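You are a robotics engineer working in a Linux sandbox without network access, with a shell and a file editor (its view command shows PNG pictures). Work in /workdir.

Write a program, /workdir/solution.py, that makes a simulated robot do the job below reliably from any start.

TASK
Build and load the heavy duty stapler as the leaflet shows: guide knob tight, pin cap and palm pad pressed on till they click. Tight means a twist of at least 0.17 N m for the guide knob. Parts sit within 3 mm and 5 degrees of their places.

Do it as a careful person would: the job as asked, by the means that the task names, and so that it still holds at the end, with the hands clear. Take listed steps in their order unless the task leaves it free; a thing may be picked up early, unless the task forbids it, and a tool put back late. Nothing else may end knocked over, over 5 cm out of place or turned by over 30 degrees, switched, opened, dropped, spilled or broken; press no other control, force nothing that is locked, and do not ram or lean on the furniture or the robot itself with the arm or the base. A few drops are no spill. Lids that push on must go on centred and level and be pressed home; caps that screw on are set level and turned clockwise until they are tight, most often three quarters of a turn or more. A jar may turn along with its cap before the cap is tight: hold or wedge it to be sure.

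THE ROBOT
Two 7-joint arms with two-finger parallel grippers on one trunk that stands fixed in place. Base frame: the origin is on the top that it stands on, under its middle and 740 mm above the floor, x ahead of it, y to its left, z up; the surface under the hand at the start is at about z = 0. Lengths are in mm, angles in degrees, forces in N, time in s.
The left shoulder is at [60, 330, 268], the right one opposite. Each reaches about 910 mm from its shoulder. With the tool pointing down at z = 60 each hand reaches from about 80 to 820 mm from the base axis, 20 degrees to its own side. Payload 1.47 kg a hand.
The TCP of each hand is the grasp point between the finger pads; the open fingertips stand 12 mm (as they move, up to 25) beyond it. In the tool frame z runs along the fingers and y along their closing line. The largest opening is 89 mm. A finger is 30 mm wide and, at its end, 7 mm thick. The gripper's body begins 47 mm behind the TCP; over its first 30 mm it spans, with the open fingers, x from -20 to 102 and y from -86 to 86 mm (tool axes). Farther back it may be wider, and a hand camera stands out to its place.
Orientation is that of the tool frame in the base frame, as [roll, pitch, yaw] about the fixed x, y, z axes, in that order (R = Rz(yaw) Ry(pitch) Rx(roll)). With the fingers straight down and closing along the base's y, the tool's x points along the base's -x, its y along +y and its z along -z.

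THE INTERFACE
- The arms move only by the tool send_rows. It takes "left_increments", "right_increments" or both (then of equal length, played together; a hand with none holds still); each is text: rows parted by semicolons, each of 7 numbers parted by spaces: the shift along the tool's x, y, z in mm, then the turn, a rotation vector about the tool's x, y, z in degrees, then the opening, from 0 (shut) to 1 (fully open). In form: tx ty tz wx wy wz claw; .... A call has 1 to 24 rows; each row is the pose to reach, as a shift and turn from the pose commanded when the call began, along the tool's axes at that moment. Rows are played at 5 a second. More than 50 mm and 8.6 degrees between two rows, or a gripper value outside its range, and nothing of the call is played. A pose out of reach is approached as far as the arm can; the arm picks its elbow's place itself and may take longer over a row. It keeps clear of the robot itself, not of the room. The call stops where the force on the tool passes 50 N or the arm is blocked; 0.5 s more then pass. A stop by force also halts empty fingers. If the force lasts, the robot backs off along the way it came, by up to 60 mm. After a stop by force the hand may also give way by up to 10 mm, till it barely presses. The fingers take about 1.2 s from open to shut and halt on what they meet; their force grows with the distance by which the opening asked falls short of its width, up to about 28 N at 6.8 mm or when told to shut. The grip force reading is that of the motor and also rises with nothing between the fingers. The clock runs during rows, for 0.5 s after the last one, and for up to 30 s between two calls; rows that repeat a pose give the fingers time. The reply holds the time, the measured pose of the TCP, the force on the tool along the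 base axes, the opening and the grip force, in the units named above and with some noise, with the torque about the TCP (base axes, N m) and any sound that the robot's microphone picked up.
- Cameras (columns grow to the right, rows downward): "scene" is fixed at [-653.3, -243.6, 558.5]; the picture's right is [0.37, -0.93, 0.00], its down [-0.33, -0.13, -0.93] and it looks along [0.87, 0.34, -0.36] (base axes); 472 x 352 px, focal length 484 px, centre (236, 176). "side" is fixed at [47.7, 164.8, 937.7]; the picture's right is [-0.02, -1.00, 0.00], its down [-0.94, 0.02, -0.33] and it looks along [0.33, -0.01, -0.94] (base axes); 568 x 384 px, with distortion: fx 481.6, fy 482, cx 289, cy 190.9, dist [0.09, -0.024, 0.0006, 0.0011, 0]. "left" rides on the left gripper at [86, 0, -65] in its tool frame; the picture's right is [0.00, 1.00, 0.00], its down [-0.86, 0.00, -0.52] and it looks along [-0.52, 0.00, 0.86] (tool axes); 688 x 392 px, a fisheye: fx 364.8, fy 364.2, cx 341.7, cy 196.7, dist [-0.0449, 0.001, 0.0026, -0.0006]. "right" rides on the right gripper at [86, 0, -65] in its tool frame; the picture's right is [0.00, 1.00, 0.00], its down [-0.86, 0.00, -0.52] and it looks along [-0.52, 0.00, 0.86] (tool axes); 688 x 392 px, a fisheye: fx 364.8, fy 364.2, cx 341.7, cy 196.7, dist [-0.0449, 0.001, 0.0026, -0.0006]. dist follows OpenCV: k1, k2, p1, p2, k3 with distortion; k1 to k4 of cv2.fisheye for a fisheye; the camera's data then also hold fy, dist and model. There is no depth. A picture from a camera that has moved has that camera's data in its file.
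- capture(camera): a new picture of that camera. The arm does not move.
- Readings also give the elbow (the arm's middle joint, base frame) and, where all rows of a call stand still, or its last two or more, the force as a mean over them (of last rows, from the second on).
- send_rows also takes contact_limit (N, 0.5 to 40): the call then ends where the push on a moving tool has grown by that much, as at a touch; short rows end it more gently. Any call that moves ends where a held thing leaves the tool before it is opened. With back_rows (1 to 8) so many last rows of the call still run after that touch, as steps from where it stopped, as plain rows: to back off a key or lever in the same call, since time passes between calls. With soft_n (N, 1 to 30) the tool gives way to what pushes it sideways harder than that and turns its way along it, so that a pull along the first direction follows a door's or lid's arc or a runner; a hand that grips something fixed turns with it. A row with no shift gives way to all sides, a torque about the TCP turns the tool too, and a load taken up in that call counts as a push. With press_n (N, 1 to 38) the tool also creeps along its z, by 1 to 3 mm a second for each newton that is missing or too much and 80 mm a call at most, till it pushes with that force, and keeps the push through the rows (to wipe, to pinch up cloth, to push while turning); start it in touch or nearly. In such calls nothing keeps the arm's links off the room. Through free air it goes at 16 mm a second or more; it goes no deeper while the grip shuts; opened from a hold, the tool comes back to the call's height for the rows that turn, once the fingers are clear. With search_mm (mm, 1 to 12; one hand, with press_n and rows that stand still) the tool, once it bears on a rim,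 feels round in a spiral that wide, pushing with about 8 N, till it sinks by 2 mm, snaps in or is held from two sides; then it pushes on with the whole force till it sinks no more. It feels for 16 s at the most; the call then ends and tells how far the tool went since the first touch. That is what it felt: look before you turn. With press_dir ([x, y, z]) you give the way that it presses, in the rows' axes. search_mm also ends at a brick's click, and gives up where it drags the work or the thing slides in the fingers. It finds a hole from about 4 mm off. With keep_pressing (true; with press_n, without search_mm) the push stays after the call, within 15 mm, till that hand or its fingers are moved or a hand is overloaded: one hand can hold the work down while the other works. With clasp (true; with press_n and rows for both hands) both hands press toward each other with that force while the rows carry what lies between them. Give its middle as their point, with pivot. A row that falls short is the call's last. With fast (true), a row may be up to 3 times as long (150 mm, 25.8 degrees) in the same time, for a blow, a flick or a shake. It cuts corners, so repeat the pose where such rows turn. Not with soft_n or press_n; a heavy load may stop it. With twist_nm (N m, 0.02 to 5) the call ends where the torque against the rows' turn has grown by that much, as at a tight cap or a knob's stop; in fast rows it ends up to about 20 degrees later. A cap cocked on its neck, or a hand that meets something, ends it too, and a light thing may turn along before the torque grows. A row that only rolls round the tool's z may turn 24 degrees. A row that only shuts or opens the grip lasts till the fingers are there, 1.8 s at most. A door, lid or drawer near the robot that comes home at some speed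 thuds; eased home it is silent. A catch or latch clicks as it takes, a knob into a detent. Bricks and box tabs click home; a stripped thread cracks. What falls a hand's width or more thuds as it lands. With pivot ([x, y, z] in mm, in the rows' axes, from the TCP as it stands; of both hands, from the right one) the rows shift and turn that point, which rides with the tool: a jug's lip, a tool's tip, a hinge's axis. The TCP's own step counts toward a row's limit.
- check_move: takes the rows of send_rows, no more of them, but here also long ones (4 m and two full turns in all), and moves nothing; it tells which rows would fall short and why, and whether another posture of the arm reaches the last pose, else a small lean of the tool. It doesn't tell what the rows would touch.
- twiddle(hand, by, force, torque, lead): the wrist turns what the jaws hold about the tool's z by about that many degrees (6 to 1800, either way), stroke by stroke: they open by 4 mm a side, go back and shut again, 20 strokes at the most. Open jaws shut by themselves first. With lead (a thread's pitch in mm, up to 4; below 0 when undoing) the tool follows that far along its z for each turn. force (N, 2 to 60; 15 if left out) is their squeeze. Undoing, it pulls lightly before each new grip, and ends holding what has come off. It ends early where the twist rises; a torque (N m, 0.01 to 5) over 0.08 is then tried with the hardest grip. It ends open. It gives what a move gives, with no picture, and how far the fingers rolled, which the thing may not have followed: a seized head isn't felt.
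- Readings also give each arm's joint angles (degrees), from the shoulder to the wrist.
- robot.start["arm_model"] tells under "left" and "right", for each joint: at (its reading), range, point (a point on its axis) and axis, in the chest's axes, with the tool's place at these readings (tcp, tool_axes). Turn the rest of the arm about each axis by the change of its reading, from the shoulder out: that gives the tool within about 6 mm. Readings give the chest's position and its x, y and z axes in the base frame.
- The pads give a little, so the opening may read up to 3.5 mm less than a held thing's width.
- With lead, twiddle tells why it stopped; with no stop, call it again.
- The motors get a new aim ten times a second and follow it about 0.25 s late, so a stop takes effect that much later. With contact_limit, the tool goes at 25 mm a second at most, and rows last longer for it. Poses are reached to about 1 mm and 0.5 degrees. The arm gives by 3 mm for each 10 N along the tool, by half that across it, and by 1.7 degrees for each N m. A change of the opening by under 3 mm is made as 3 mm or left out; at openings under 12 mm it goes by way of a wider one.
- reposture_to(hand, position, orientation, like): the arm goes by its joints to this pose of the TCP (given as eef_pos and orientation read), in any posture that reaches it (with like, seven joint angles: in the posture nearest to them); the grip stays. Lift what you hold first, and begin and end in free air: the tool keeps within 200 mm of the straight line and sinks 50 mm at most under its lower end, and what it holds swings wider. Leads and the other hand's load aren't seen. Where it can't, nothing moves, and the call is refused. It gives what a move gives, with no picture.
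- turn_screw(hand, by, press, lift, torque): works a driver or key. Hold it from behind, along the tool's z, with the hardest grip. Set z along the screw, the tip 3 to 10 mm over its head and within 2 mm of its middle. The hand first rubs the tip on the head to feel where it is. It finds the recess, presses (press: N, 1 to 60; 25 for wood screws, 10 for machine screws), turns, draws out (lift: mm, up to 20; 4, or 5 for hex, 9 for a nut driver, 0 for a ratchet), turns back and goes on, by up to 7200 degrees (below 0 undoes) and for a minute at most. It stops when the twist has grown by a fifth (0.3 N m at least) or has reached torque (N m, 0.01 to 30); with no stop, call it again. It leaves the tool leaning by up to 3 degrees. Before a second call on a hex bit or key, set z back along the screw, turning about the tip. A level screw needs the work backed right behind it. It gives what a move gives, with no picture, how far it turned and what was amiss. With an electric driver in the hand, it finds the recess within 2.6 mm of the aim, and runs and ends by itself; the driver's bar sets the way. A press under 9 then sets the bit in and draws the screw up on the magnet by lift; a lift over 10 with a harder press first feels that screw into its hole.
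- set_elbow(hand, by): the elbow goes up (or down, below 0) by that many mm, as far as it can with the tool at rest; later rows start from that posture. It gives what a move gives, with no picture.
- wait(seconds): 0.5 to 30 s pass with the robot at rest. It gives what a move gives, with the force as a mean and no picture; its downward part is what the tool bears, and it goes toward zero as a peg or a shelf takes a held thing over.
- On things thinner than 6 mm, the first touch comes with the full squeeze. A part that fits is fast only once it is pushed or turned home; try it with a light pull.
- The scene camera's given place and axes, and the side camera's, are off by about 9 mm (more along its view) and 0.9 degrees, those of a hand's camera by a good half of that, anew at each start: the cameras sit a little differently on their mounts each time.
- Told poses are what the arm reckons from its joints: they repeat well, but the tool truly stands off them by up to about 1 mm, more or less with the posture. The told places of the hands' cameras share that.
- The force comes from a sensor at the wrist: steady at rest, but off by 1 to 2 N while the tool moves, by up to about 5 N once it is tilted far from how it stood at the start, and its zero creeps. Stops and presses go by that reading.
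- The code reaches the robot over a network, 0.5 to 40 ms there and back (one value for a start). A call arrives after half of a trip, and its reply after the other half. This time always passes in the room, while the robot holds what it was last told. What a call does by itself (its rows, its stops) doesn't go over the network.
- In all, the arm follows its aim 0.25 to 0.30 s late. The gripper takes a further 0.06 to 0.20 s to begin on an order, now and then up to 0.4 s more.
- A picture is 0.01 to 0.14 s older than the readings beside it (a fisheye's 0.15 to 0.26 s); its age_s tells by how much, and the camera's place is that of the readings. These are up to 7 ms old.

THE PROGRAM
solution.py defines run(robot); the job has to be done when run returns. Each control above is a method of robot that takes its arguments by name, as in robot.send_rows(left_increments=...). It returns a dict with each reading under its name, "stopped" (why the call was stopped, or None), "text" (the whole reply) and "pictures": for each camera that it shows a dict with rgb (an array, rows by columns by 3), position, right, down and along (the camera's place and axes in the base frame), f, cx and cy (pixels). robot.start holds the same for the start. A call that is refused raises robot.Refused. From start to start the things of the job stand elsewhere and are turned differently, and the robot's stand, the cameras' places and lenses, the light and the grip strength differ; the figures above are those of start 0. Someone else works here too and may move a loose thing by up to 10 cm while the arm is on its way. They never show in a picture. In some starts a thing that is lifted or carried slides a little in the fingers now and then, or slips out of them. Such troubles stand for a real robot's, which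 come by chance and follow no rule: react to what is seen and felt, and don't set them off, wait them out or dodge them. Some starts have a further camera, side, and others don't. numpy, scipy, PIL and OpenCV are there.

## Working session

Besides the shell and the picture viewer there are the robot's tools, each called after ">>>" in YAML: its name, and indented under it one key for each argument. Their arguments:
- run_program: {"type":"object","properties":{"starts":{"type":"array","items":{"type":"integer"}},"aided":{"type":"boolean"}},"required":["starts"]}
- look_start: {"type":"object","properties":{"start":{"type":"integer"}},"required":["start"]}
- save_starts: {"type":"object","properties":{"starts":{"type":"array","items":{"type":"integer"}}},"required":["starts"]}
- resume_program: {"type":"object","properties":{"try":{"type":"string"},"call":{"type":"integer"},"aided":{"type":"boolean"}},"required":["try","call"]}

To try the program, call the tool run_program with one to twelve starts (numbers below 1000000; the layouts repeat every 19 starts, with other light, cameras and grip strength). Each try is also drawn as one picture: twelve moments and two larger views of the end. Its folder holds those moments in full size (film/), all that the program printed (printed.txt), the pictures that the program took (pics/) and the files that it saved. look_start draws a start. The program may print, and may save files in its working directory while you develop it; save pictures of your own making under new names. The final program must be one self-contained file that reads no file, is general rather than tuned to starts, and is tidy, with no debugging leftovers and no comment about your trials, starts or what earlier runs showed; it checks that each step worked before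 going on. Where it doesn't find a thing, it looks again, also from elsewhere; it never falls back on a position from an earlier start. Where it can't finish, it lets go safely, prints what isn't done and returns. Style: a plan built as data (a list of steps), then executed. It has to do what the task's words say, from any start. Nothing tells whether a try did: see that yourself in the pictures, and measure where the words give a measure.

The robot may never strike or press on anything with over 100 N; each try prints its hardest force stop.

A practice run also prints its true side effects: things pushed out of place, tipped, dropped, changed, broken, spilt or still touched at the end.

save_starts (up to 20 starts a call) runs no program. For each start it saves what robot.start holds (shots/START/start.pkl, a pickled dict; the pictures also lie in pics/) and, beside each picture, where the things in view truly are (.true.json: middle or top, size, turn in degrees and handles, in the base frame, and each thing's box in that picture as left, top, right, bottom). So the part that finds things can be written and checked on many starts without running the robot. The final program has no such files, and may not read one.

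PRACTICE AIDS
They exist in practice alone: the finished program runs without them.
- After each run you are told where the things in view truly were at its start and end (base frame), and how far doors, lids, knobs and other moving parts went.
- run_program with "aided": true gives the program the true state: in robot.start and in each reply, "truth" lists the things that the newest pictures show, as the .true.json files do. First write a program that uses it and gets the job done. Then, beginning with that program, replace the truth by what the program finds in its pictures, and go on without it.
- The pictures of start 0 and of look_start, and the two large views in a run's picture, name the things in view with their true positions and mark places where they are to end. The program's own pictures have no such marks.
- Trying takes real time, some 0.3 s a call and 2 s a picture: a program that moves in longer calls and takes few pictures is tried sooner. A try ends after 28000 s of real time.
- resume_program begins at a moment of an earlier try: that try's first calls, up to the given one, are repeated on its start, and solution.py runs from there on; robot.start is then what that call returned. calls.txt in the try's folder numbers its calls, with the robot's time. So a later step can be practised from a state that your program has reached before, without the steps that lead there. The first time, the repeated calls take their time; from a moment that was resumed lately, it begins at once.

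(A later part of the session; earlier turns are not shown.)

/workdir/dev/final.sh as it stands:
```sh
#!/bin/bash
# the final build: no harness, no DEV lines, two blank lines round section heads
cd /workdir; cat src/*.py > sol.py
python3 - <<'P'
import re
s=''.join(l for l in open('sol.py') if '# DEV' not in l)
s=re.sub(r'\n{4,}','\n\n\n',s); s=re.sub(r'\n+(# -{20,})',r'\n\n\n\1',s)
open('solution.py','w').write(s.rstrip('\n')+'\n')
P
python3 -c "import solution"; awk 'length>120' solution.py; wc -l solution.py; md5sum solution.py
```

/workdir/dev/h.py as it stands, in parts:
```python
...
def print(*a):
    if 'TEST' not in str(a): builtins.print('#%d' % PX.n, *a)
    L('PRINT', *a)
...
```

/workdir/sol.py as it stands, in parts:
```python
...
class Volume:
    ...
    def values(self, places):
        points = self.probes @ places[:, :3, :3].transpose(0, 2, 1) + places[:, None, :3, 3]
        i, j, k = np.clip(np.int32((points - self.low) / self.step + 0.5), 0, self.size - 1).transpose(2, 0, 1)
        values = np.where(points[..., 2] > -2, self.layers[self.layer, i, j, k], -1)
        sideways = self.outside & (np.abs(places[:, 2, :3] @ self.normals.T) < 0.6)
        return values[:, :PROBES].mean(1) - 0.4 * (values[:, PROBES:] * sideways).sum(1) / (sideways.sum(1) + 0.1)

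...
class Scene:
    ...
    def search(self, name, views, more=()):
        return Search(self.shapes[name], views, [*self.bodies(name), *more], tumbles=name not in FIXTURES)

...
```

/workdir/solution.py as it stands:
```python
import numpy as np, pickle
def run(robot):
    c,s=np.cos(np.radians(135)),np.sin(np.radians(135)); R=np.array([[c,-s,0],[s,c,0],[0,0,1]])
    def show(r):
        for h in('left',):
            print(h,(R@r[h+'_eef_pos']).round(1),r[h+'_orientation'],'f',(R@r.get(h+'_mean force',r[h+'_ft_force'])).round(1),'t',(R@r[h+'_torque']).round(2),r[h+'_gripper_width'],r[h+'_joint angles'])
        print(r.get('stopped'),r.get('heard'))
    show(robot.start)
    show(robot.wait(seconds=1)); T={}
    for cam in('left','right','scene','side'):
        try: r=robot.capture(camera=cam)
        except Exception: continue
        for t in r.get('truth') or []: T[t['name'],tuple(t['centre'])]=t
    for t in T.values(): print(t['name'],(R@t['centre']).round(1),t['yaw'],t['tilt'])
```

>>> resume_program:
  try: "057_start616274"
  call: 725
  aided: true

```text
start 616274: the program ran to its end; ended at 1057 s after 5 calls; force stops 0; side effects: hd pusher is still touched; picture: runs/059_start616274/film.png
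truly, at the start (base frame, mm): stapler base middle [333.0, 136.0, 42.0], turned -131.0 degrees; anvil middle [444.0, 500.0, 5.0], turned 27.0 degrees; paper guide middle [576.0, 285.0, 23.0], turned -81.0 degrees; return spring middle [549.0, 188.0, 9.0], turned 46.0 degrees; staple magazine middle [253.0, 52.0, 30.0], turned -133.0 degrees; copper staple strip middle [510.0, 368.0, 18.0], turned 126.0 degrees; copper staple strip middle [482.0, 320.0, 18.0], turned -135.0 degrees; sprung pusher middle [445.0, 283.0, 19.0], turned -135.0 degrees; stapler lever middle [208.0, 8.0, 48.0], turned -133.0 degrees; hinge pin middle [383.0, 333.0, 24.0], turned -45.0 degrees; guide knob middle [467.0, 180.0, 20.0], turned -135.0 degrees; pin cap middle [436.0, 214.0, 16.0], turned -99.0 degrees; palm pad middle [376.0, 238.0, 16.0], turned 166.0 degrees; stapler leaflet middle [566.0, -17.0, 133.0], turned -139.0 degrees; long parts board middle [233.0, 32.0, 13.0], turned -133.0 degrees; small parts board middle [460.0, 297.0, 13.0], turned -135.0 degrees
truly, at the end (base frame, mm): stapler base middle [333.0, 136.0, 42.0], turned -131.0 degrees; anvil middle [240.0, 217.0, 23.0], turned 49.0 degrees; paper guide middle [274.0, 187.0, 23.0], turned -131.0 degrees; return spring middle [295.0, 169.0, 36.0], turned 156.0 degrees; staple magazine middle [334.0, 135.0, 64.0], turned -131.0 degrees; copper staple strip middle [296.0, 169.0, 67.0], turned 49.0 degrees; copper staple strip middle [260.0, 198.0, 67.0], turned -131.0 degrees; sprung pusher middle [340.0, 130.0, 82.0], turned -131.0 degrees; stapler lever middle [208.0, 8.0, 48.0], turned -133.0 degrees; hinge pin middle [383.0, 333.0, 24.0], turned -45.0 degrees; guide knob middle [274.0, 187.0, 35.0], turned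 -168.0 degrees; pin cap middle [436.0, 214.0, 16.0], turned -99.0 degrees; palm pad middle [376.0, 238.0, 16.0], turned 166.0 degrees; long parts board middle [233.0, 32.0, 13.0], turned -133.0 degrees; small parts board middle [460.0, 297.0, 13.0], turned -135.0 degrees; stapler leaflet middle [566.0, -17.0, 133.0], turned -139.0 degrees
left [-330.8  128.   116.1] [-179.6, -0.4, -40.8] f [ 0.6 -0.4  1. ] t [0.02 0.06 0.  ] 12.8 [18.1, -19.3, 18.0, 155.8, 8.2, 42.4, -11.7]
stopped in row 9 (left hand): the force on the tool changed by as much as was asked; the commanded pose now lies on the row's line, as far along as the tool got None
left [-330.9  128.1  116.1] [-179.6, -0.4, -40.9] f [ 0.7 -0.3  0.8] t [0.01 0.09 0.  ] 12.8 [18.1, -19.3, 18.0, 155.8, 8.1, 42.4, -11.7]
None None
stapler base [-331.6  139.3   42. ] -131.0 0
anvil [-323.1   16.3   23. ] 49.0 0
paper guide [-326.    61.5   23. ] -131.0 0
return spring [-328.1   89.1   36. ] 156.0 180
staple magazine [-331.6  140.7   64. ] -131.0 0
copper staple strip [-328.8   89.8   67. ] 49.0 0
copper staple strip [-323.9   43.8   67. ] -131.0 0
sprung pusher [-332.3  148.5   82. ] -131.0 9
stapler lever [-152.7  141.4   48. ] -133.0 0
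hinge pin [-506.3   35.4   24. ] -45.0 90
guide knob [-326.    61.5   35. ] -168.0 0
pin cap [-459.6  157.    16. ] -99.0 0
palm pad [-434.2   97.6   16. ] 166.0 0
long parts board [-187.4  142.1   13. ] -133.0 0
small parts board [-535.3  115.3   13. ] -135.0 0
stapler leaflet [-388.2  412.2  133. ] -139.0 0
```

>>> resume_program:
  try: "057_start616274"
  call: 734
  aided: true

```text
start 616274: the program ran to its end; ended at 1068 s after 5 calls; force stops 0; side effects: hd pusher is still touched; picture: runs/060_start616274/film.png
truly, at the start (base frame, mm): stapler base middle [333.0, 136.0, 42.0], turned -131.0 degrees; anvil middle [444.0, 500.0, 5.0], turned 27.0 degrees; paper guide middle [576.0, 285.0, 23.0], turned -81.0 degrees; return spring middle [549.0, 188.0, 9.0], turned 46.0 degrees; staple magazine middle [253.0, 52.0, 30.0], turned -133.0 degrees; copper staple strip middle [510.0, 368.0, 18.0], turned 126.0 degrees; copper staple strip middle [482.0, 320.0, 18.0], turned -135.0 degrees; sprung pusher middle [445.0, 283.0, 19.0], turned -135.0 degrees; stapler lever middle [208.0, 8.0, 48.0], turned -133.0 degrees; hinge pin middle [383.0, 333.0, 24.0], turned -45.0 degrees; guide knob middle [467.0, 180.0, 20.0], turned -135.0 degrees; pin cap middle [436.0, 214.0, 16.0], turned -99.0 degrees; palm pad middle [376.0, 238.0, 16.0], turned 166.0 degrees; stapler leaflet middle [566.0, -17.0, 133.0], turned -139.0 degrees; long parts board middle [233.0, 32.0, 13.0], turned -133.0 degrees; small parts board middle [460.0, 297.0, 13.0], turned -135.0 degrees
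truly, at the end (base frame, mm): stapler base middle [333.0, 136.0, 42.0], turned -131.0 degrees; anvil middle [240.0, 217.0, 23.0], turned 49.0 degrees; paper guide middle [274.0, 187.0, 23.0], turned -131.0 degrees; return spring middle [294.0, 169.0, 36.0], turned 156.0 degrees; staple magazine middle [333.0, 136.0, 64.0], turned -131.0 degrees; copper staple strip middle [293.0, 171.0, 67.0], turned 49.0 degrees; copper staple strip middle [258.0, 200.0, 67.0], turned -131.0 degrees; sprung pusher middle [338.0, 132.0, 73.0], turned -131.0 degrees; stapler lever middle [208.0, 8.0, 48.0], turned -133.0 degrees; hinge pin middle [383.0, 333.0, 24.0], turned -45.0 degrees; guide knob middle [274.0, 187.0, 35.0], turned -168.0 degrees; pin cap middle [436.0, 214.0, 16.0], turned -99.0 degrees; palm pad middle [376.0, 238.0, 16.0], turned 166.0 degrees; long parts board middle [233.0, 32.0, 13.0], turned -133.0 degrees; small parts board middle [460.0, 297.0, 13.0], turned -135.0 degrees; stapler leaflet middle [566.0, -17.0, 133.0], turned -139.0 degrees
left [-330.6  124.9  107. ] [-179.8, -0.5, -40.9] f [ 0.5 -0.5  1.3] t [ 0.06  0.07 -0.01] 12.8 [18.2, -18.6, 18.0, 157.1, 8.5, 40.4, -12.0]
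stopped in row 4 (left hand): the force on the tool changed by as much as was asked; the commanded pose now lies on the row's line, as far along as the tool got None
left [-330.6  124.9  107. ] [-179.8, -0.5, -40.9] f [ 0.6 -0.5  1. ] t [ 0.06  0.1  -0.01] 12.8 [18.2, -18.6, 18.0, 157.1, 8.4, 40.4, -12.0]
None None
stapler base [-331.6  139.3   42. ] -131.0 0
anvil [-323.1   16.3   23. ] 49.0 0
paper guide [-326.    61.5   23. ] -131.0 0
return spring [-327.4   88.4   36. ] 156.0 180
staple magazine [-331.6  139.3   64. ] -131.0 0
copper staple strip [-328.1   86.3   67. ] 49.0 0
copper staple strip [-323.9   41.    67. ] -131.0 0
sprung pusher [-332.3  145.7   73. ] -131.0 9
stapler lever [-152.7  141.4   48. ] -133.0 0
hinge pin [-506.3   35.4   24. ] -45.0 90
guide knob [-326.    61.5   35. ] -168.0 0
pin cap [-459.6  157.    16. ] -99.0 0
palm pad [-434.2   97.6   16. ] 166.0 0
long parts board [-187.4  142.1   13. ] -133.0 0
small parts board [-535.3  115.3   13. ] -135.0 0
stapler leaflet [-388.2  412.2  133. ] -139.0 0
```

```bash
cd /workdir && bash dev/final.sh && diff dev/solution_057.py solution.py; sed -n 1,110p solution.py; grep -n -i -E "open\(|pickle|truth|DEV|debug|start [0-9]|trial|earlier run|todo" solution.py; python3 -m pyflakes solution.py 2>/dev/null
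```

```text
1987 solution.py
093d82d591b8f1408b37864156713ca2  solution.py
974a975
>         flips += [shift(z=z) @ turn(90 * s * Y) @ shift(z=-z) for z in (0, waist.mean()) for s in SIDES]
"""Build and load the heavy duty stapler as its leaflet shows.

The left hand does the work; the right hand backs the hinge pin while its cap is pressed on.
Things are found by fitting simple solid models to pictures of the left hand's camera.
PLAN, at the end of this file, lists the steps.  Units: mm, degrees, N, N m.
"""
import copy
import itertools
from collections import defaultdict
from dataclasses import dataclass
from functools import cached_property, lru_cache

import cv2
import numpy as np
from scipy import ndimage
from scipy.spatial import ConvexHull
from scipy.spatial.transform import Rotation

inv, norm = np.linalg.inv, np.linalg.norm
X, Y, Z = np.eye(3)


# ---------------------------------------------------------------- poses (4 x 4 matrices)

def unit(v):
    v = np.asarray(v, float)
    return v / (norm(v, axis=-1, keepdims=True) + 1e-12)


def dot(a, b):
    return np.einsum("...i,...i->...", a, b)


def pose(place=(0, 0, 0), axes=np.eye(3)):
    m = np.eye(4)
    m[:3, :3], m[:3, 3] = axes, place
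    return m


def shift(x=0.0, y=0.0, z=0.0):
    return pose((x, y, z))


def turn(rotation_vector):
    return pose(axes=Rotation.from_rotvec(rotation_vector, degrees=True).as_matrix())


def turn_of(m):
    return Rotation.from_matrix(m[:3, :3]).as_rotvec(degrees=True)


def apply(m, points):
    return np.asarray(points, float) @ m[:3, :3].T + m[:3, 3]


def angle(a, b):
    return np.degrees(np.arccos(np.clip(dot(unit(a), unit(b)), -1, 1)))


def swing(a, b):
    """The shortest turn that takes direction a to direction b."""
    axis = np.cross(unit(a), unit(b))
    if norm(axis) < 1e-6:
        axis = np.cross(a, np.eye(3)[np.argmin(np.abs(a))])
    return turn(unit(axis) * angle(a, b))


def nudged(m, step):
    """m shifted by step[:3] and turned about its own origin by step[3:], along the outer axes."""
    return pose(m[:3, 3] + step[:3], turn(step[3:])[:3, :3] @ m[:3, :3])


def step_between(a, b):
    """The step that nudges a to b."""
    return np.r_[b[:3, 3] - a[:3, 3], turn_of(b @ inv(a))]


def apart(a, b):
    step = step_between(a, b)
    return norm(step[:3]), norm(step[3:])


def heading(v):
    return np.degrees(np.arctan2(v[1], v[0]))


def on_table(m):
    return pose(m[:3, 3] * (1, 1, 0)) @ turn(heading(m[:, 0]) * Z)


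def swept(points, way):
    """Points of the room that these pass through when they are shifted."""
    return np.vstack([points + share * way for share in np.linspace(0, 1, int(norm(way) / 5) + 2)])


def grid(*axes):
    return np.stack(np.meshgrid(*axes, indexing="ij"), -1).reshape(-1, len(axes)).astype(float)


# All poses are kept in the bench's axes: x along the leaflet to its right, y toward it, z up.
BENCH = turn(-135 * Z)
TO_BENCH = inv(BENCH)


# ---------------------------------------------------------------- solid models

class Solid:
    """The convex hull of some points.  Without a paint it only takes up room and hides things."""

    def __init__(self, points, paint=None, fillet=0.0, edged=True):
959:            steps, trials = chance.normal(size=(len(places), 6)) * strides * scale, places.copy()
960:            trials[:, :3, 3] += steps[:, :3]
961:            trials[:, :3, :3] = Rotation.from_rotvec(steps[:, 3:], degrees=True).as_matrix() @ places[:, :3, :3]
962:            new = self.values(trials)
963:            places, values = np.where((new > values)[:, None, None], trials, places), np.maximum(new, values)
```

```bash
cd /workdir && python3 - <<'E'
import random,glob,re
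used={int(re.search(r'start(\d+)',d).group(1)) for d in glob.glob('runs/*_start*')}|{int(d.split('/')[1]) for d in glob.glob('shots/*') if d.split('/')[1].isdigit()}
print('057',sorted(int(re.search(r'start(\d+)',d).group(1))%19 for d in glob.glob('runs/057_*')))
print('051',sorted(int(re.search(r'start(\d+)',d).group(1))%19 for d in glob.glob('runs/051_*')))
random.seed(61)
S={l:[19*random.randint(600,50000)+l for _ in range(3)] for l in range(19)}
assert not used&{s for v in S.values() for s in v}
print(S)
E
df -h /workdir | tail -1
```

```text
057 [2, 4, 5, 6, 7, 8, 9, 12, 14, 15, 17, 18]
051 [1, 2, 4, 9, 11, 12, 13, 14, 15, 16, 17, 18]
{0: [627114, 237652, 704577], 1: [281315, 410610, 376638], 2: [411048, 874515, 45906], 3: [616762, 456459, 458853], 4: [92477, 516310, 585831], 5: [422052, 220082, 428094], 6: [798101, 19272, 637570], 7: [869105, 125692, 801807], 8: [228407, 431707, 44240], 9: [551218, 190921, 170648], 10: [918793, 513409, 380561], 11: [374710, 930631, 435187], 12: [560094, 407980, 780874], 13: [475070, 793358, 789672], 14: [233904, 899094, 777152], 15: [333617, 533782, 519076], 16: [302667, 173866, 236414], 17: [84168, 685176, 469089], 18: [613623, 28955, 683106]}
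/dev/vda        252G  7.0G   75G   9% /
```

```bash
cd /workdir && cp solution.py dev/solution_061.py && rm -rf dev/src_061 && cp -r src dev/src_061; ls -d runs/*start3 runs/*start10 2>/dev/null; python3 - <<'E'
import glob,re
print([d for d in glob.glob('/workdir/runs/*_start*') if int(re.search(r'start(\d+)',d).group(1))%19 in (3,10)])
E
```

```text
runs/007_start10
runs/029_start10
runs/029_start3
runs/031_start3
['/workdir/runs/029_start10', '/workdir/runs/046_start4931', '/workdir/runs/007_start10', '/workdir/runs/029_start3', '/workdir/runs/043_start3164', '/workdir/runs/032_start1321', '/workdir/runs/046_start8059', '/workdir/runs/042_start2119', '/workdir/runs/042_start2169', '/workdir/runs/046_start7287', '/workdir/runs/031_start3']
```

>>> run_program:
  starts: [627114,281315,374710,560094,475070,302667,411048,228407,233904,798101,407980,333617]

```text
start 627114: the program ran to its end; ended at 2111 s after 1452 calls; force stops 0; side effects: none; picture: runs/061_start627114/film.png
truly, at the start (base frame, mm): stapler base middle [352.0, 133.0, 42.0], turned -131.0 degrees; anvil middle [396.0, 464.0, 5.0], turned -57.0 degrees; paper guide middle [557.0, 270.0, 23.0], turned -135.0 degrees; return spring middle [537.0, 162.0, 9.0], turned -134.0 degrees; staple magazine middle [243.0, 51.0, 30.0], turned -135.0 degrees; copper staple strip middle [516.0, 354.0, 18.0], turned -135.0 degrees; copper staple strip middle [505.0, 416.0, 16.0], turned -33.0 degrees; sprung pusher middle [506.0, 280.0, 19.0], turned 144.0 degrees; stapler lever middle [196.0, 9.0, 48.0], turned -135.0 degrees; hinge pin middle [383.0, 333.0, 24.0], turned -45.0 degrees; guide knob middle [453.0, 162.0, 20.0], turned 77.0 degrees; pin cap middle [424.0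, 222.0, 16.0], turned -135.0 degrees; palm pad middle [432.0, 296.0, 16.0], turned 84.0 degrees; stapler leaflet middle [550.0, -52.0, 133.0], turned -134.0 degrees; long parts board middle [223.0, 32.0, 13.0], turned -135.0 degrees; small parts board middle [460.0, 297.0, 13.0], turned -135.0 degrees
truly, at the end (base frame, mm): stapler base middle [304.0, 153.0, 42.0], turned -133.0 degrees; anvil middle [213.0, 237.0, 23.0], turned -133.0 degrees; paper guide middle [247.0, 206.0, 23.0], turned -133.0 degrees; return spring middle [266.0, 188.0, 36.0], turned 154.0 degrees; staple magazine middle [303.0, 152.0, 64.0], turned -133.0 degrees; copper staple strip middle [231.0, 218.0, 67.0], turned -133.0 degrees; copper staple strip middle [265.0, 188.0, 67.0], turned -132.0 degrees; sprung pusher middle [308.0, 148.0, 67.0], turned -133.0 degrees; stapler lever middle [302.0, 155.0, 89.0], turned -133.0 degrees; hinge pin middle [388.0, 70.0, 68.0], turned -43.0 degrees; guide knob middle [247.0, 206.0, 35.0], turned 45.0 degrees; pin cap middle [411.0, 95.0, 68.0], turned -43.0 degrees; palm pad middle [216.0, 234.0, 121.0], turned 74.0 degrees; long parts board middle [223.0, 32.0, 13.0], turned -135.0 degrees; small parts board middle [460.0, 297.0, 13.0], turned -135.0 degrees
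magazine: it catches 2 mm short
The stapler is built and loaded.

start 281315: the program ran to its end; ended at 5971 s after 3644 calls; force stops 0; side effects: none; picture: runs/061_start281315/film.png
truly, at the start (base frame, mm): stapler base middle [331.0, 127.0, 42.0], turned -138.0 degrees; anvil middle [511.0, 464.0, 5.0], turned -98.0 degrees; paper guide middle [590.0, 289.0, 20.0], turned -10.0 degrees; return spring middle [537.0, 239.0, 26.0], turned -167.0 degrees; staple magazine middle [243.0, 51.0, 30.0], turned -135.0 degrees; copper staple strip middle [562.0, 368.0, 6.0], turned -147.0 degrees; copper staple strip middle [480.0, 391.0, 18.0], turned -65.0 degrees; sprung pusher middle [457.0, 176.0, 18.0], turned 165.0 degrees; stapler lever middle [196.0, 9.0, 48.0], turned -135.0 degrees; hinge pin middle [383.0, 333.0, 24.0], turned -45.0 degrees; guide knob middle [495.0, 341.0, 20.0], turned 111.0 degrees; pin cap middle [448.0, 239.0, 16.0], turned -108.0 degrees; palm pad middle [386.0, 263.0, 16.0], turned -135.0 degrees; stapler leaflet middle [505.0, -81.0, 133.0], turned -139.0 degrees; long parts board middle [223.0, 32.0, 13.0], turned -135.0 degrees; small parts board middle [460.0, 297.0, 13.0], turned -135.0 degrees
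truly, at the end (base frame, mm): stapler base middle [332.0, 127.0, 42.0], turned -138.0 degrees; anvil middle [249.0, 219.0, 23.0], turned -138.0 degrees; paper guide middle [280.0, 185.0, 23.0], turned -138.0 degrees; return spring middle [297.0, 164.0, 36.0], turned 146.0 degrees; staple magazine middle [332.0, 126.0, 64.0], turned -138.0 degrees; copper staple strip middle [265.0, 199.0, 67.0], turned 42.0 degrees; copper staple strip middle [295.0, 165.0, 67.0], turned -137.0 degrees; sprung pusher middle [336.0, 122.0, 67.0], turned -137.0 degrees; stapler lever middle [386.0, 537.0, 17.0], turned -45.0 degrees; hinge pin middle [383.0, 333.0, 24.0], turned -45.0 degrees; guide knob middle [279.0, 185.0, 35.0], turned 89.0 degrees; pin cap middle [448.0, 239.0, 16.0], turned -108.0 degrees; palm pad middle [386.0, 263.0, 16.0], turned -135.0 degrees; small parts board middle [460.0, 297.0, 13.0], turned -135.0 degrees
front strip: it is no longer where it was
lever: it slipped out of the fingers
lever: it sits askew in the fingers
lever: it sits askew in the fingers
lever: it sits askew in the fingers
lever: it sits askew in the fingers
lever: it sits askew in the fingers
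lever: it sits askew in the fingers
lever: it sits askew in the fingers
lever: it sits askew in the fingers
lever: it sits askew in the fingers
lever: it sits askew in the fingers
lever: it sits askew in the fingers
Not done: lever, hinge pin, pin cap, palm pad

start 374710: the program ran to its end; ended at 1804 s after 1191 calls; force stops 0; side effects: none; picture: runs/061_start374710/film.png
truly, at the start (base frame, mm): stapler base middle [355.0, 145.0, 42.0], turned -138.0 degrees; anvil middle [521.0, 461.0, 5.0], turned -65.0 degrees; paper guide middle [557.0, 270.0, 23.0], turned -135.0 degrees; return spring middle [530.0, 166.0, 9.0], turned 48.0 degrees; staple magazine middle [243.0, 51.0, 30.0], turned -135.0 degrees; copper staple strip middle [515.0, 382.0, 18.0], turned 35.0 degrees; copper staple strip middle [482.0, 320.0, 18.0], turned -135.0 degrees; sprung pusher middle [445.0, 283.0, 19.0], turned -135.0 degrees; stapler lever middle [196.0, 9.0, 48.0], turned -135.0 degrees; hinge pin middle [383.0, 333.0, 24.0], turned -45.0 degrees; guide knob middle [436.0, 156.0, 11.0], turned 143.0 degrees; pin cap middle [424.0, 222.0, 16.0], turned -135.0 degrees; palm pad middle [386.0, 263.0, 16.0], turned -135.0 degrees; stapler leaflet middle [620.0, 21.0, 133.0], turned -133.0 degrees; small parts board middle [460.0, 297.0, 13.0], turned -135.0 degrees; long parts board middle [223.0, 32.0, 13.0], turned -135.0 degrees
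truly, at the end (base frame, mm): stapler base middle [355.0, 144.0, 42.0], turned -138.0 degrees; anvil middle [271.0, 236.0, 23.0], turned 43.0 degrees; paper guide middle [302.0, 202.0, 23.0], turned -137.0 degrees; return spring middle [320.0, 182.0, 36.0], turned -76.0 degrees; staple magazine middle [355.0, 144.0, 64.0], turned -137.0 degrees; copper staple strip middle [288.0, 216.0, 67.0], turned 43.0 degrees; copper staple strip middle [318.0, 183.0, 67.0], turned -137.0 degrees; sprung pusher middle [359.0, 140.0, 67.0], turned -137.0 degrees; stapler lever middle [353.0, 146.0, 89.0], turned -137.0 degrees; hinge pin middle [432.0, 56.0, 68.0], turned -48.0 degrees; guide knob middle [302.0, 202.0, 35.0], turned -108.0 degrees; pin cap middle [457.0, 79.0, 68.0], turned -48.0 degrees; palm pad middle [274.0, 232.0, 121.0], turned -145.0 degrees; small parts board middle [460.0, 297.0, 13.0], turned -135.0 degrees; long parts board middle [223.0, 32.0, 13.0], turned -135.0 degrees
The stapler is built and loaded.

start 560094: the simulator could not run this start; take another

start 475070: the program ran to its end; ended at 1826 s after 1237 calls; force stops 0; side effects: none; picture: runs/061_start475070/film.png
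truly, at the start (base frame, mm): stapler base middle [363.0, 147.0, 42.0], turned -133.0 degrees; anvil middle [511.0, 461.0, 5.0], turned -1.0 degrees; paper guide middle [606.0, 273.0, 13.0], turned 84.0 degrees; return spring middle [548.0, 187.0, 9.0], turned 45.0 degrees; staple magazine middle [243.0, 51.0, 30.0], turned -135.0 degrees; copper staple strip middle [486.0, 356.0, 18.0], turned -136.0 degrees; copper staple strip middle [515.0, 262.0, 18.0], turned -132.0 degrees; sprung pusher middle [445.0, 283.0, 19.0], turned -135.0 degrees; stapler lever middle [196.0, 9.0, 48.0], turned -135.0 degrees; hinge pin middle [383.0, 333.0, 24.0], turned -45.0 degrees; guide knob middle [467.0, 180.0, 20.0], turned -135.0 degrees; pin cap middle [424.0, 222.0, 16.0], turned -135.0 degrees; palm pad middle [386.0, 263.0, 16.0], turned -135.0 degrees; stapler leaflet middle [556.0, -25.0, 133.0], turned -135.0 degrees; long parts board middle [223.0, 32.0, 13.0], turned -135.0 degrees; small parts board middle [460.0, 297.0, 13.0], turned -135.0 degrees
truly, at the end (base frame, mm): stapler base middle [362.0, 147.0, 42.0], turned -133.0 degrees; anvil middle [272.0, 231.0, 23.0], turned 47.0 degrees; paper guide middle [306.0, 200.0, 23.0], turned -133.0 degrees; return spring middle [325.0, 182.0, 36.0], turned 20.0 degrees; staple magazine middle [362.0, 147.0, 64.0], turned -133.0 degrees; copper staple strip middle [290.0, 213.0, 67.0], turned -133.0 degrees; copper staple strip middle [323.0, 183.0, 67.0], turned -132.0 degrees; sprung pusher middle [367.0, 142.0, 67.0], turned -132.0 degrees; stapler lever middle [360.0, 148.0, 89.0], turned -133.0 degrees; hinge pin middle [447.0, 65.0, 68.0], turned -43.0 degrees; guide knob middle [305.0, 200.0, 35.0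], turned -161.0 degrees; pin cap middle [470.0, 90.0, 68.0], turned -43.0 degrees; palm pad middle [274.0, 228.0, 121.0], turned -145.0 degrees; small parts board middle [460.0, 297.0, 13.0], turned -135.0 degrees; long parts board middle [223.0, 32.0, 13.0], turned -135.0 degrees; stapler leaflet middle [556.0, -25.0, 133.0], turned -135.0 degrees
paper guide: it slipped out of the fingers
The stapler is built and loaded.

start 302667: the program ran to its end; ended at 1633 s after 1113 calls; force stops 0; side effects: none; picture: runs/061_start302667/film.png
truly, at the start (base frame, mm): stapler base middle [336.0, 128.0, 42.0], turned -132.0 degrees; anvil middle [458.0, 500.0, 5.0], turned -26.0 degrees; paper guide middle [550.0, 257.0, 23.0], turned -131.0 degrees; return spring middle [437.0, 319.0, 26.0], turned 57.0 degrees; staple magazine middle [243.0, 51.0, 30.0], turned -135.0 degrees; copper staple strip middle [466.0, 275.0, 18.0], turned 155.0 degrees; copper staple strip middle [526.0, 292.0, 18.0], turned -37.0 degrees; sprung pusher middle [469.0, 376.0, 19.0], turned 149.0 degrees; stapler lever middle [196.0, 9.0, 48.0], turned -135.0 degrees; hinge pin middle [372.0, 306.0, 24.0], turned -41.0 degrees; guide knob middle [467.0, 160.0, 20.0], turned -131.0 degrees; pin cap middle [422.0, 199.0, 16.0], turned -131.0 degrees; palm pad middle [380.0, 237.0, 16.0], turned -131.0 degrees; stapler leaflet middle [542.0, -44.0, 133.0], turned -135.0 degrees; long parts board middle [223.0, 32.0, 13.0], turned -135.0 degrees; small parts board middle [451.0, 276.0, 13.0], turned -131.0 degrees
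truly, at the end (base frame, mm): stapler base middle [336.0, 128.0, 42.0], turned -132.0 degrees; anvil middle [244.0, 211.0, 23.0], turned 48.0 degrees; paper guide middle [278.0, 180.0, 23.0], turned -132.0 degrees; return spring middle [298.0, 162.0, 36.0], turned 14.0 degrees; staple magazine middle [336.0, 128.0, 64.0], turned -132.0 degrees; copper staple strip middle [296.0, 162.0, 67.0], turned 49.0 degrees; copper staple strip middle [263.0, 192.0, 67.0], turned -132.0 degrees; sprung pusher middle [341.0, 123.0, 67.0], turned -131.0 degrees; stapler lever middle [334.0, 130.0, 89.0], turned -132.0 degrees; hinge pin middle [422.0, 48.0, 68.0], turned -42.0 degrees; guide knob middle [278.0, 180.0, 35.0], turned -161.0 degrees; pin cap middle [445.0, 73.0, 68.0], turned -42.0 degrees; palm pad middle [247.0, 208.0, 121.0], turned -133.0 degrees; long parts board middle [223.0, 32.0, 13.0], turned -135.0 degrees; small parts board middle [451.0, 276.0, 13.0], turned -131.0 degrees; stapler leaflet middle [542.0, -44.0, 133.0], turned -135.0 degrees
The stapler is built and loaded.

start 411048: the program ran to its end; ended at 1772 s after 1194 calls; force stops 0; side effects: none; picture: runs/061_start411048/film.png
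truly, at the start (base frame, mm): stapler base middle [337.0, 124.0, 42.0], turned -130.0 degrees; anvil middle [424.0, 430.0, 12.0], turned 124.0 degrees; paper guide middle [626.0, 290.0, 14.0], turned 74.0 degrees; return spring middle [505.0, 181.0, 26.0], turned -168.0 degrees; staple magazine middle [243.0, 51.0, 30.0], turned -135.0 degrees; copper staple strip middle [556.0, 343.0, 18.0], turned -43.0 degrees; copper staple strip middle [482.0, 320.0, 18.0], turned -135.0 degrees; sprung pusher middle [445.0, 283.0, 19.0], turned -135.0 degrees; stapler lever middle [196.0, 9.0, 48.0], turned -135.0 degrees; hinge pin middle [383.0, 333.0, 24.0], turned -45.0 degrees; guide knob middle [437.0, 153.0, 11.0], turned 172.0 degrees; pin cap middle [418.0, 207.0, 16.0], turned 142.0 degrees; palm pad middle [386.0, 263.0, 16.0], turned -135.0 degrees; stapler leaflet middle [536.0, -58.0, 133.0], turned -135.0 degrees; small parts board middle [460.0, 297.0, 13.0], turned -135.0 degrees; long parts board middle [223.0, 32.0, 13.0], turned -135.0 degrees
truly, at the end (base frame, mm): stapler base middle [338.0, 124.0, 42.0], turned -130.0 degrees; anvil middle [243.0, 204.0, 23.0], turned -130.0 degrees; paper guide middle [279.0, 174.0, 23.0], turned -130.0 degrees; return spring middle [299.0, 157.0, 36.0], turned 149.0 degrees; staple magazine middle [338.0, 124.0, 64.0], turned -130.0 degrees; copper staple strip middle [297.0, 157.0, 67.0], turned -130.0 degrees; copper staple strip middle [263.0, 187.0, 67.0], turned -130.0 degrees; sprung pusher middle [343.0, 119.0, 67.0], turned -130.0 degrees; stapler lever middle [335.0, 125.0, 89.0], turned -131.0 degrees; hinge pin middle [426.0, 46.0, 68.0], turned -40.0 degrees; guide knob middle [278.0, 175.0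, 35.0], turned 97.0 degrees; pin cap middle [448.0, 72.0, 68.0], turned -40.0 degrees; palm pad middle [247.0, 201.0, 121.0], turned -136.0 degrees; long parts board middle [223.0, 32.0, 13.0], turned -135.0 degrees; small parts board middle [460.0, 297.0, 13.0], turned -135.0 degrees; stapler leaflet middle [536.0, -58.0, 133.0], turned -135.0 degrees
The stapler is built and loaded.

start 228407: the program ran to its end; ended at 1671 s after 1117 calls; force stops 0; side effects: none; picture: runs/061_start228407/film.png
truly, at the start (base frame, mm): stapler base middle [359.0, 142.0, 42.0], turned -138.0 degrees; anvil middle [377.0, 496.0, 5.0], turned 100.0 degrees; paper guide middle [548.0, 284.0, 23.0], turned 32.0 degrees; return spring middle [587.0, 212.0, 9.0], turned -136.0 degrees; staple magazine middle [243.0, 51.0, 30.0], turned -135.0 degrees; copper staple strip middle [451.0, 372.0, 18.0], turned -177.0 degrees; copper staple strip middle [482.0, 320.0, 18.0], turned -135.0 degrees; sprung pusher middle [445.0, 283.0, 19.0], turned -135.0 degrees; stapler lever middle [196.0, 9.0, 48.0], turned -135.0 degrees; hinge pin middle [383.0, 333.0, 24.0], turned -45.0 degrees; guide knob middle [496.0, 154.0, 11.0], turned 34.0 degrees; pin cap middle [424.0, 222.0, 16.0], turned -135.0 degrees; palm pad middle [529.0, 390.0, 13.0], turned 134.0 degrees; stapler leaflet middle [537.0, -61.0, 133.0], turned -133.0 degrees; small parts board middle [460.0, 297.0, 13.0], turned -135.0 degrees; long parts board middle [223.0, 32.0, 13.0], turned -135.0 degrees
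truly, at the end (base frame, mm): stapler base middle [359.0, 141.0, 42.0], turned -138.0 degrees; anvil middle [275.0, 233.0, 23.0], turned -137.0 degrees; paper guide middle [306.0, 199.0, 23.0], turned -138.0 degrees; return spring middle [324.0, 178.0, 36.0], turned -30.0 degrees; staple magazine middle [359.0, 141.0, 64.0], turned -137.0 degrees; copper staple strip middle [322.0, 180.0, 67.0], turned -137.0 degrees; copper staple strip middle [292.0, 213.0, 67.0], turned -137.0 degrees; sprung pusher middle [363.0, 137.0, 67.0], turned -137.0 degrees; stapler lever middle [357.0, 143.0, 89.0], turned -137.0 degrees; hinge pin middle [436.0, 53.0, 68.0], turned -47.0 degrees; guide knob middle [306.0, 199.0, 35.0], turned 170.0 degrees; pin cap middle [461.0, 76.0, 68.0], turned -47.0 degrees; palm pad middle [278.0, 229.0, 121.0], turned 62.0 degrees; small parts board middle [460.0, 297.0, 13.0], turned -135.0 degrees; long parts board middle [223.0, 32.0, 13.0], turned -135.0 degrees; stapler leaflet middle [537.0, -61.0, 133.0], turned -133.0 degrees
The stapler is built and loaded.

start 233904: the program ran to its end; ended at 1885 s after 1297 calls; force stops 0; side effects: none; picture: runs/061_start233904/film.png
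truly, at the start (base frame, mm): stapler base middle [340.0, 146.0, 42.0], turned -128.0 degrees; anvil middle [479.0, 414.0, 13.0], turned 152.0 degrees; paper guide middle [588.0, 293.0, 20.0], turned -96.0 degrees; return spring middle [534.0, 158.0, 9.0], turned 45.0 degrees; staple magazine middle [243.0, 51.0, 30.0], turned -135.0 degrees; copper staple strip middle [519.0, 372.0, 18.0], turned 119.0 degrees; copper staple strip middle [482.0, 320.0, 18.0], turned -135.0 degrees; sprung pusher middle [445.0, 283.0, 19.0], turned -135.0 degrees; stapler lever middle [196.0, 9.0, 48.0], turned -135.0 degrees; hinge pin middle [383.0, 333.0, 24.0], turned -45.0 degrees; guide knob middle [440.0, 152.0, 11.0], turned -78.0 degrees; pin cap middle [408.0, 213.0, 16.0], turned -1.0 degrees; palm pad middle [386.0, 263.0, 16.0], turned -135.0 degrees; stapler leaflet middle [591.0, -7.0, 133.0], turned -136.0 degrees; small parts board middle [460.0, 297.0, 13.0], turned -135.0 degrees; long parts board middle [223.0, 32.0, 13.0], turned -135.0 degrees
truly, at the end (base frame, mm): stapler base middle [340.0, 146.0, 42.0], turned -128.0 degrees; anvil middle [243.0, 223.0, 23.0], turned -128.0 degrees; paper guide middle [279.0, 193.0, 23.0], turned -128.0 degrees; return spring middle [300.0, 178.0, 36.0], turned 27.0 degrees; staple magazine middle [340.0, 146.0, 64.0], turned -128.0 degrees; copper staple strip middle [298.0, 178.0, 67.0], turned 52.0 degrees; copper staple strip middle [263.0, 206.0, 67.0], turned -128.0 degrees; sprung pusher middle [345.0, 142.0, 67.0], turned -128.0 degrees; stapler lever middle [338.0, 148.0, 89.0], turned -128.0 degrees; hinge pin middle [431.0, 71.0, 68.0], turned -38.0 degrees; guide knob middle [279.0, 194.0, 35.0],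 turned 138.0 degrees; pin cap middle [452.0, 98.0, 68.0], turned 142.0 degrees; palm pad middle [246.0, 220.0, 121.0], turned -141.0 degrees; small parts board middle [460.0, 297.0, 13.0], turned -135.0 degrees; long parts board middle [223.0, 32.0, 13.0], turned -135.0 degrees
guide knob: it is no longer where it was
The stapler is built and loaded.

start 798101: the program ran to its end; ended at 1669 s after 1169 calls; force stops 0; side effects: none; picture: runs/061_start798101/film.png
truly, at the start (base frame, mm): stapler base middle [341.0, 141.0, 42.0], turned -132.0 degrees; anvil middle [528.0, 453.0, 5.0], turned -57.0 degrees; paper guide middle [533.0, 238.0, 19.0], turned -54.0 degrees; return spring middle [454.0, 337.0, 26.0], turned 13.0 degrees; staple magazine middle [243.0, 51.0, 30.0], turned -135.0 degrees; copper staple strip middle [497.0, 371.0, 18.0], turned 47.0 degrees; copper staple strip middle [486.0, 308.0, 18.0], turned -14.0 degrees; sprung pusher middle [445.0, 283.0, 19.0], turned -135.0 degrees; stapler lever middle [196.0, 9.0, 48.0], turned -135.0 degrees; hinge pin middle [383.0, 333.0, 24.0], turned -45.0 degrees; guide knob middle [461.0, 148.0, 20.0], turned 160.0 degrees; pin cap middle [448.0, 233.0, 16.0], turned 102.0 degrees; palm pad middle [386.0, 263.0, 16.0], turned -135.0 degrees; stapler leaflet middle [535.0, -45.0, 133.0], turned -131.0 degrees; small parts board middle [460.0, 297.0, 13.0], turned -135.0 degrees; long parts board middle [223.0, 32.0, 13.0], turned -135.0 degrees
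truly, at the end (base frame, mm): stapler base middle [340.0, 141.0, 42.0], turned -132.0 degrees; anvil middle [249.0, 224.0, 23.0], turned 48.0 degrees; paper guide middle [283.0, 193.0, 23.0], turned -132.0 degrees; return spring middle [302.0, 175.0, 36.0], turned -34.0 degrees; staple magazine middle [341.0, 141.0, 64.0], turned -132.0 degrees; copper staple strip middle [267.0, 207.0, 67.0], turned 48.0 degrees; copper staple strip middle [302.0, 176.0, 67.0], turned -132.0 degrees; sprung pusher middle [345.0, 137.0, 67.0], turned -132.0 degrees; stapler lever middle [338.0, 143.0, 89.0], turned -132.0 degrees; hinge pin middle [426.0, 60.0, 68.0], turned 138.0 degrees; guide knob middle [283.0, 193.0, 35.0], turned 108.0 degrees; pin cap middle [449.0, 86.0, 68.0], turned 138.0 degrees; palm pad middle [251.0, 221.0, 121.0], turned -142.0 degrees; small parts board middle [459.0, 297.0, 13.0], turned -135.0 degrees; long parts board middle [223.0, 32.0, 13.0], turned -135.0 degrees; stapler leaflet middle [535.0, -45.0, 133.0], turned -131.0 degrees
The stapler is built and loaded.

start 407980: the program ran to its end; ended at 1651 s after 1146 calls; force stops 0; side effects: none; picture: runs/061_start407980/film.png
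truly, at the start (base frame, mm): stapler base middle [307.0, 98.0, 42.0], turned -140.0 degrees; anvil middle [467.0, 452.0, 5.0], turned -161.0 degrees; paper guide middle [542.0, 266.0, 21.0], turned -164.0 degrees; return spring middle [469.0, 182.0, 26.0], turned -135.0 degrees; staple magazine middle [208.0, 16.0, 30.0], turned -135.0 degrees; copper staple strip middle [462.0, 124.0, 10.0], turned -48.0 degrees; copper staple strip middle [448.0, 348.0, 18.0], turned 117.0 degrees; sprung pusher middle [410.0, 247.0, 19.0], turned -135.0 degrees; stapler lever middle [161.0, -27.0, 48.0], turned -135.0 degrees; hinge pin middle [348.0, 298.0, 24.0], turned -45.0 degrees; guide knob middle [431.0, 144.0, 20.0], turned -135.0 degrees; pin cap middle [389.0, 187.0, 16.0], turned -135.0 degrees; palm pad middle [327.0, 200.0, 13.0], turned 135.0 degrees; stapler leaflet middle [490.0, -107.0, 133.0], turned -137.0 degrees; small parts board middle [424.0, 262.0, 13.0], turned -135.0 degrees; long parts board middle [187.0, -4.0, 13.0], turned -135.0 degrees
truly, at the end (base frame, mm): stapler base middle [307.0, 98.0, 42.0], turned -140.0 degrees; anvil middle [227.0, 193.0, 23.0], turned -139.0 degrees; paper guide middle [257.0, 157.0, 23.0], turned -139.0 degrees; return spring middle [274.0, 138.0, 36.0], turned 165.0 degrees; staple magazine middle [308.0, 99.0, 64.0], turned -140.0 degrees; copper staple strip middle [244.0, 173.0, 67.0], turned -140.0 degrees; copper staple strip middle [273.0, 138.0, 67.0], turned 41.0 degrees; sprung pusher middle [312.0, 93.0, 67.0], turned -140.0 degrees; stapler lever middle [306.0, 101.0, 89.0], turned -139.0 degrees; hinge pin middle [382.0, 7.0, 68.0], turned -49.0 degrees; guide knob middle [257.0, 158.0, 35.0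], turned -135.0 degrees; pin cap middle [408.0, 29.0, 68.0], turned -49.0 degrees; palm pad middle [230.0, 189.0, 121.0], turned 93.0 degrees; small parts board middle [424.0, 262.0, 13.0], turned -135.0 degrees; long parts board middle [187.0, -4.0, 13.0], turned -135.0 degrees; stapler leaflet middle [490.0, -107.0, 133.0], turned -137.0 degrees
The stapler is built and loaded.

start 333617: the program ran to its end; ended at 2032 s after 1385 calls; force stops 0; side effects: none; picture: runs/061_start333617/film.png
truly, at the start (base frame, mm): stapler base middle [343.0, 135.0, 42.0], turned -133.0 degrees; anvil middle [437.0, 514.0, 5.0], turned -47.0 degrees; paper guide middle [626.0, 265.0, 14.0], turned 50.0 degrees; return spring middle [546.0, 179.0, 9.0], turned 42.0 degrees; staple magazine middle [243.0, 51.0, 30.0], turned -135.0 degrees; copper staple strip middle [521.0, 381.0, 18.0], turned 6.0 degrees; copper staple strip middle [518.0, 280.0, 18.0], turned 120.0 degrees; sprung pusher middle [445.0, 283.0, 19.0], turned -135.0 degrees; stapler lever middle [196.0, 9.0, 48.0], turned -135.0 degrees; hinge pin middle [383.0, 333.0, 24.0], turned -45.0 degrees; guide knob middle [467.0, 180.0, 20.0], turned -135.0 degrees; pin cap middle [481.0, 222.0, 16.0], turned -93.0 degrees; palm pad middle [409.0, 204.0, 16.0], turned 179.0 degrees; stapler leaflet middle [577.0, -4.0, 133.0], turned -134.0 degrees; small parts board middle [460.0, 297.0, 13.0], turned -135.0 degrees; long parts board middle [223.0, 32.0, 13.0], turned -135.0 degrees
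truly, at the end (base frame, mm): stapler base middle [343.0, 135.0, 42.0], turned -133.0 degrees; anvil middle [252.0, 219.0, 23.0], turned 47.0 degrees; paper guide middle [286.0, 188.0, 23.0], turned -133.0 degrees; return spring middle [305.0, 170.0, 36.0], turned 110.0 degrees; staple magazine middle [343.0, 135.0, 64.0], turned -133.0 degrees; copper staple strip middle [271.0, 202.0, 67.0], turned 47.0 degrees; copper staple strip middle [304.0, 172.0, 67.0], turned 47.0 degrees; sprung pusher middle [348.0, 130.0, 67.0], turned -133.0 degrees; stapler lever middle [341.0, 137.0, 89.0], turned -133.0 degrees; hinge pin middle [427.0, 53.0, 68.0], turned -43.0 degrees; guide knob middle [286.0, 188.0, 35.0], turned -156.0 degrees; pin cap middle [450.0, 78.0, 68.0], turned -43.0 degrees; palm pad middle [256.0, 217.0, 121.0], turned -179.0 degrees; small parts board middle [460.0, 297.0, 13.0], turned -135.0 degrees; long parts board middle [223.0, 32.0, 13.0], turned -135.0 degrees; stapler leaflet middle [577.0, -4.0, 133.0], turned -134.0 degrees
pusher: it catches 9 mm short
The stapler is built and loaded.
```

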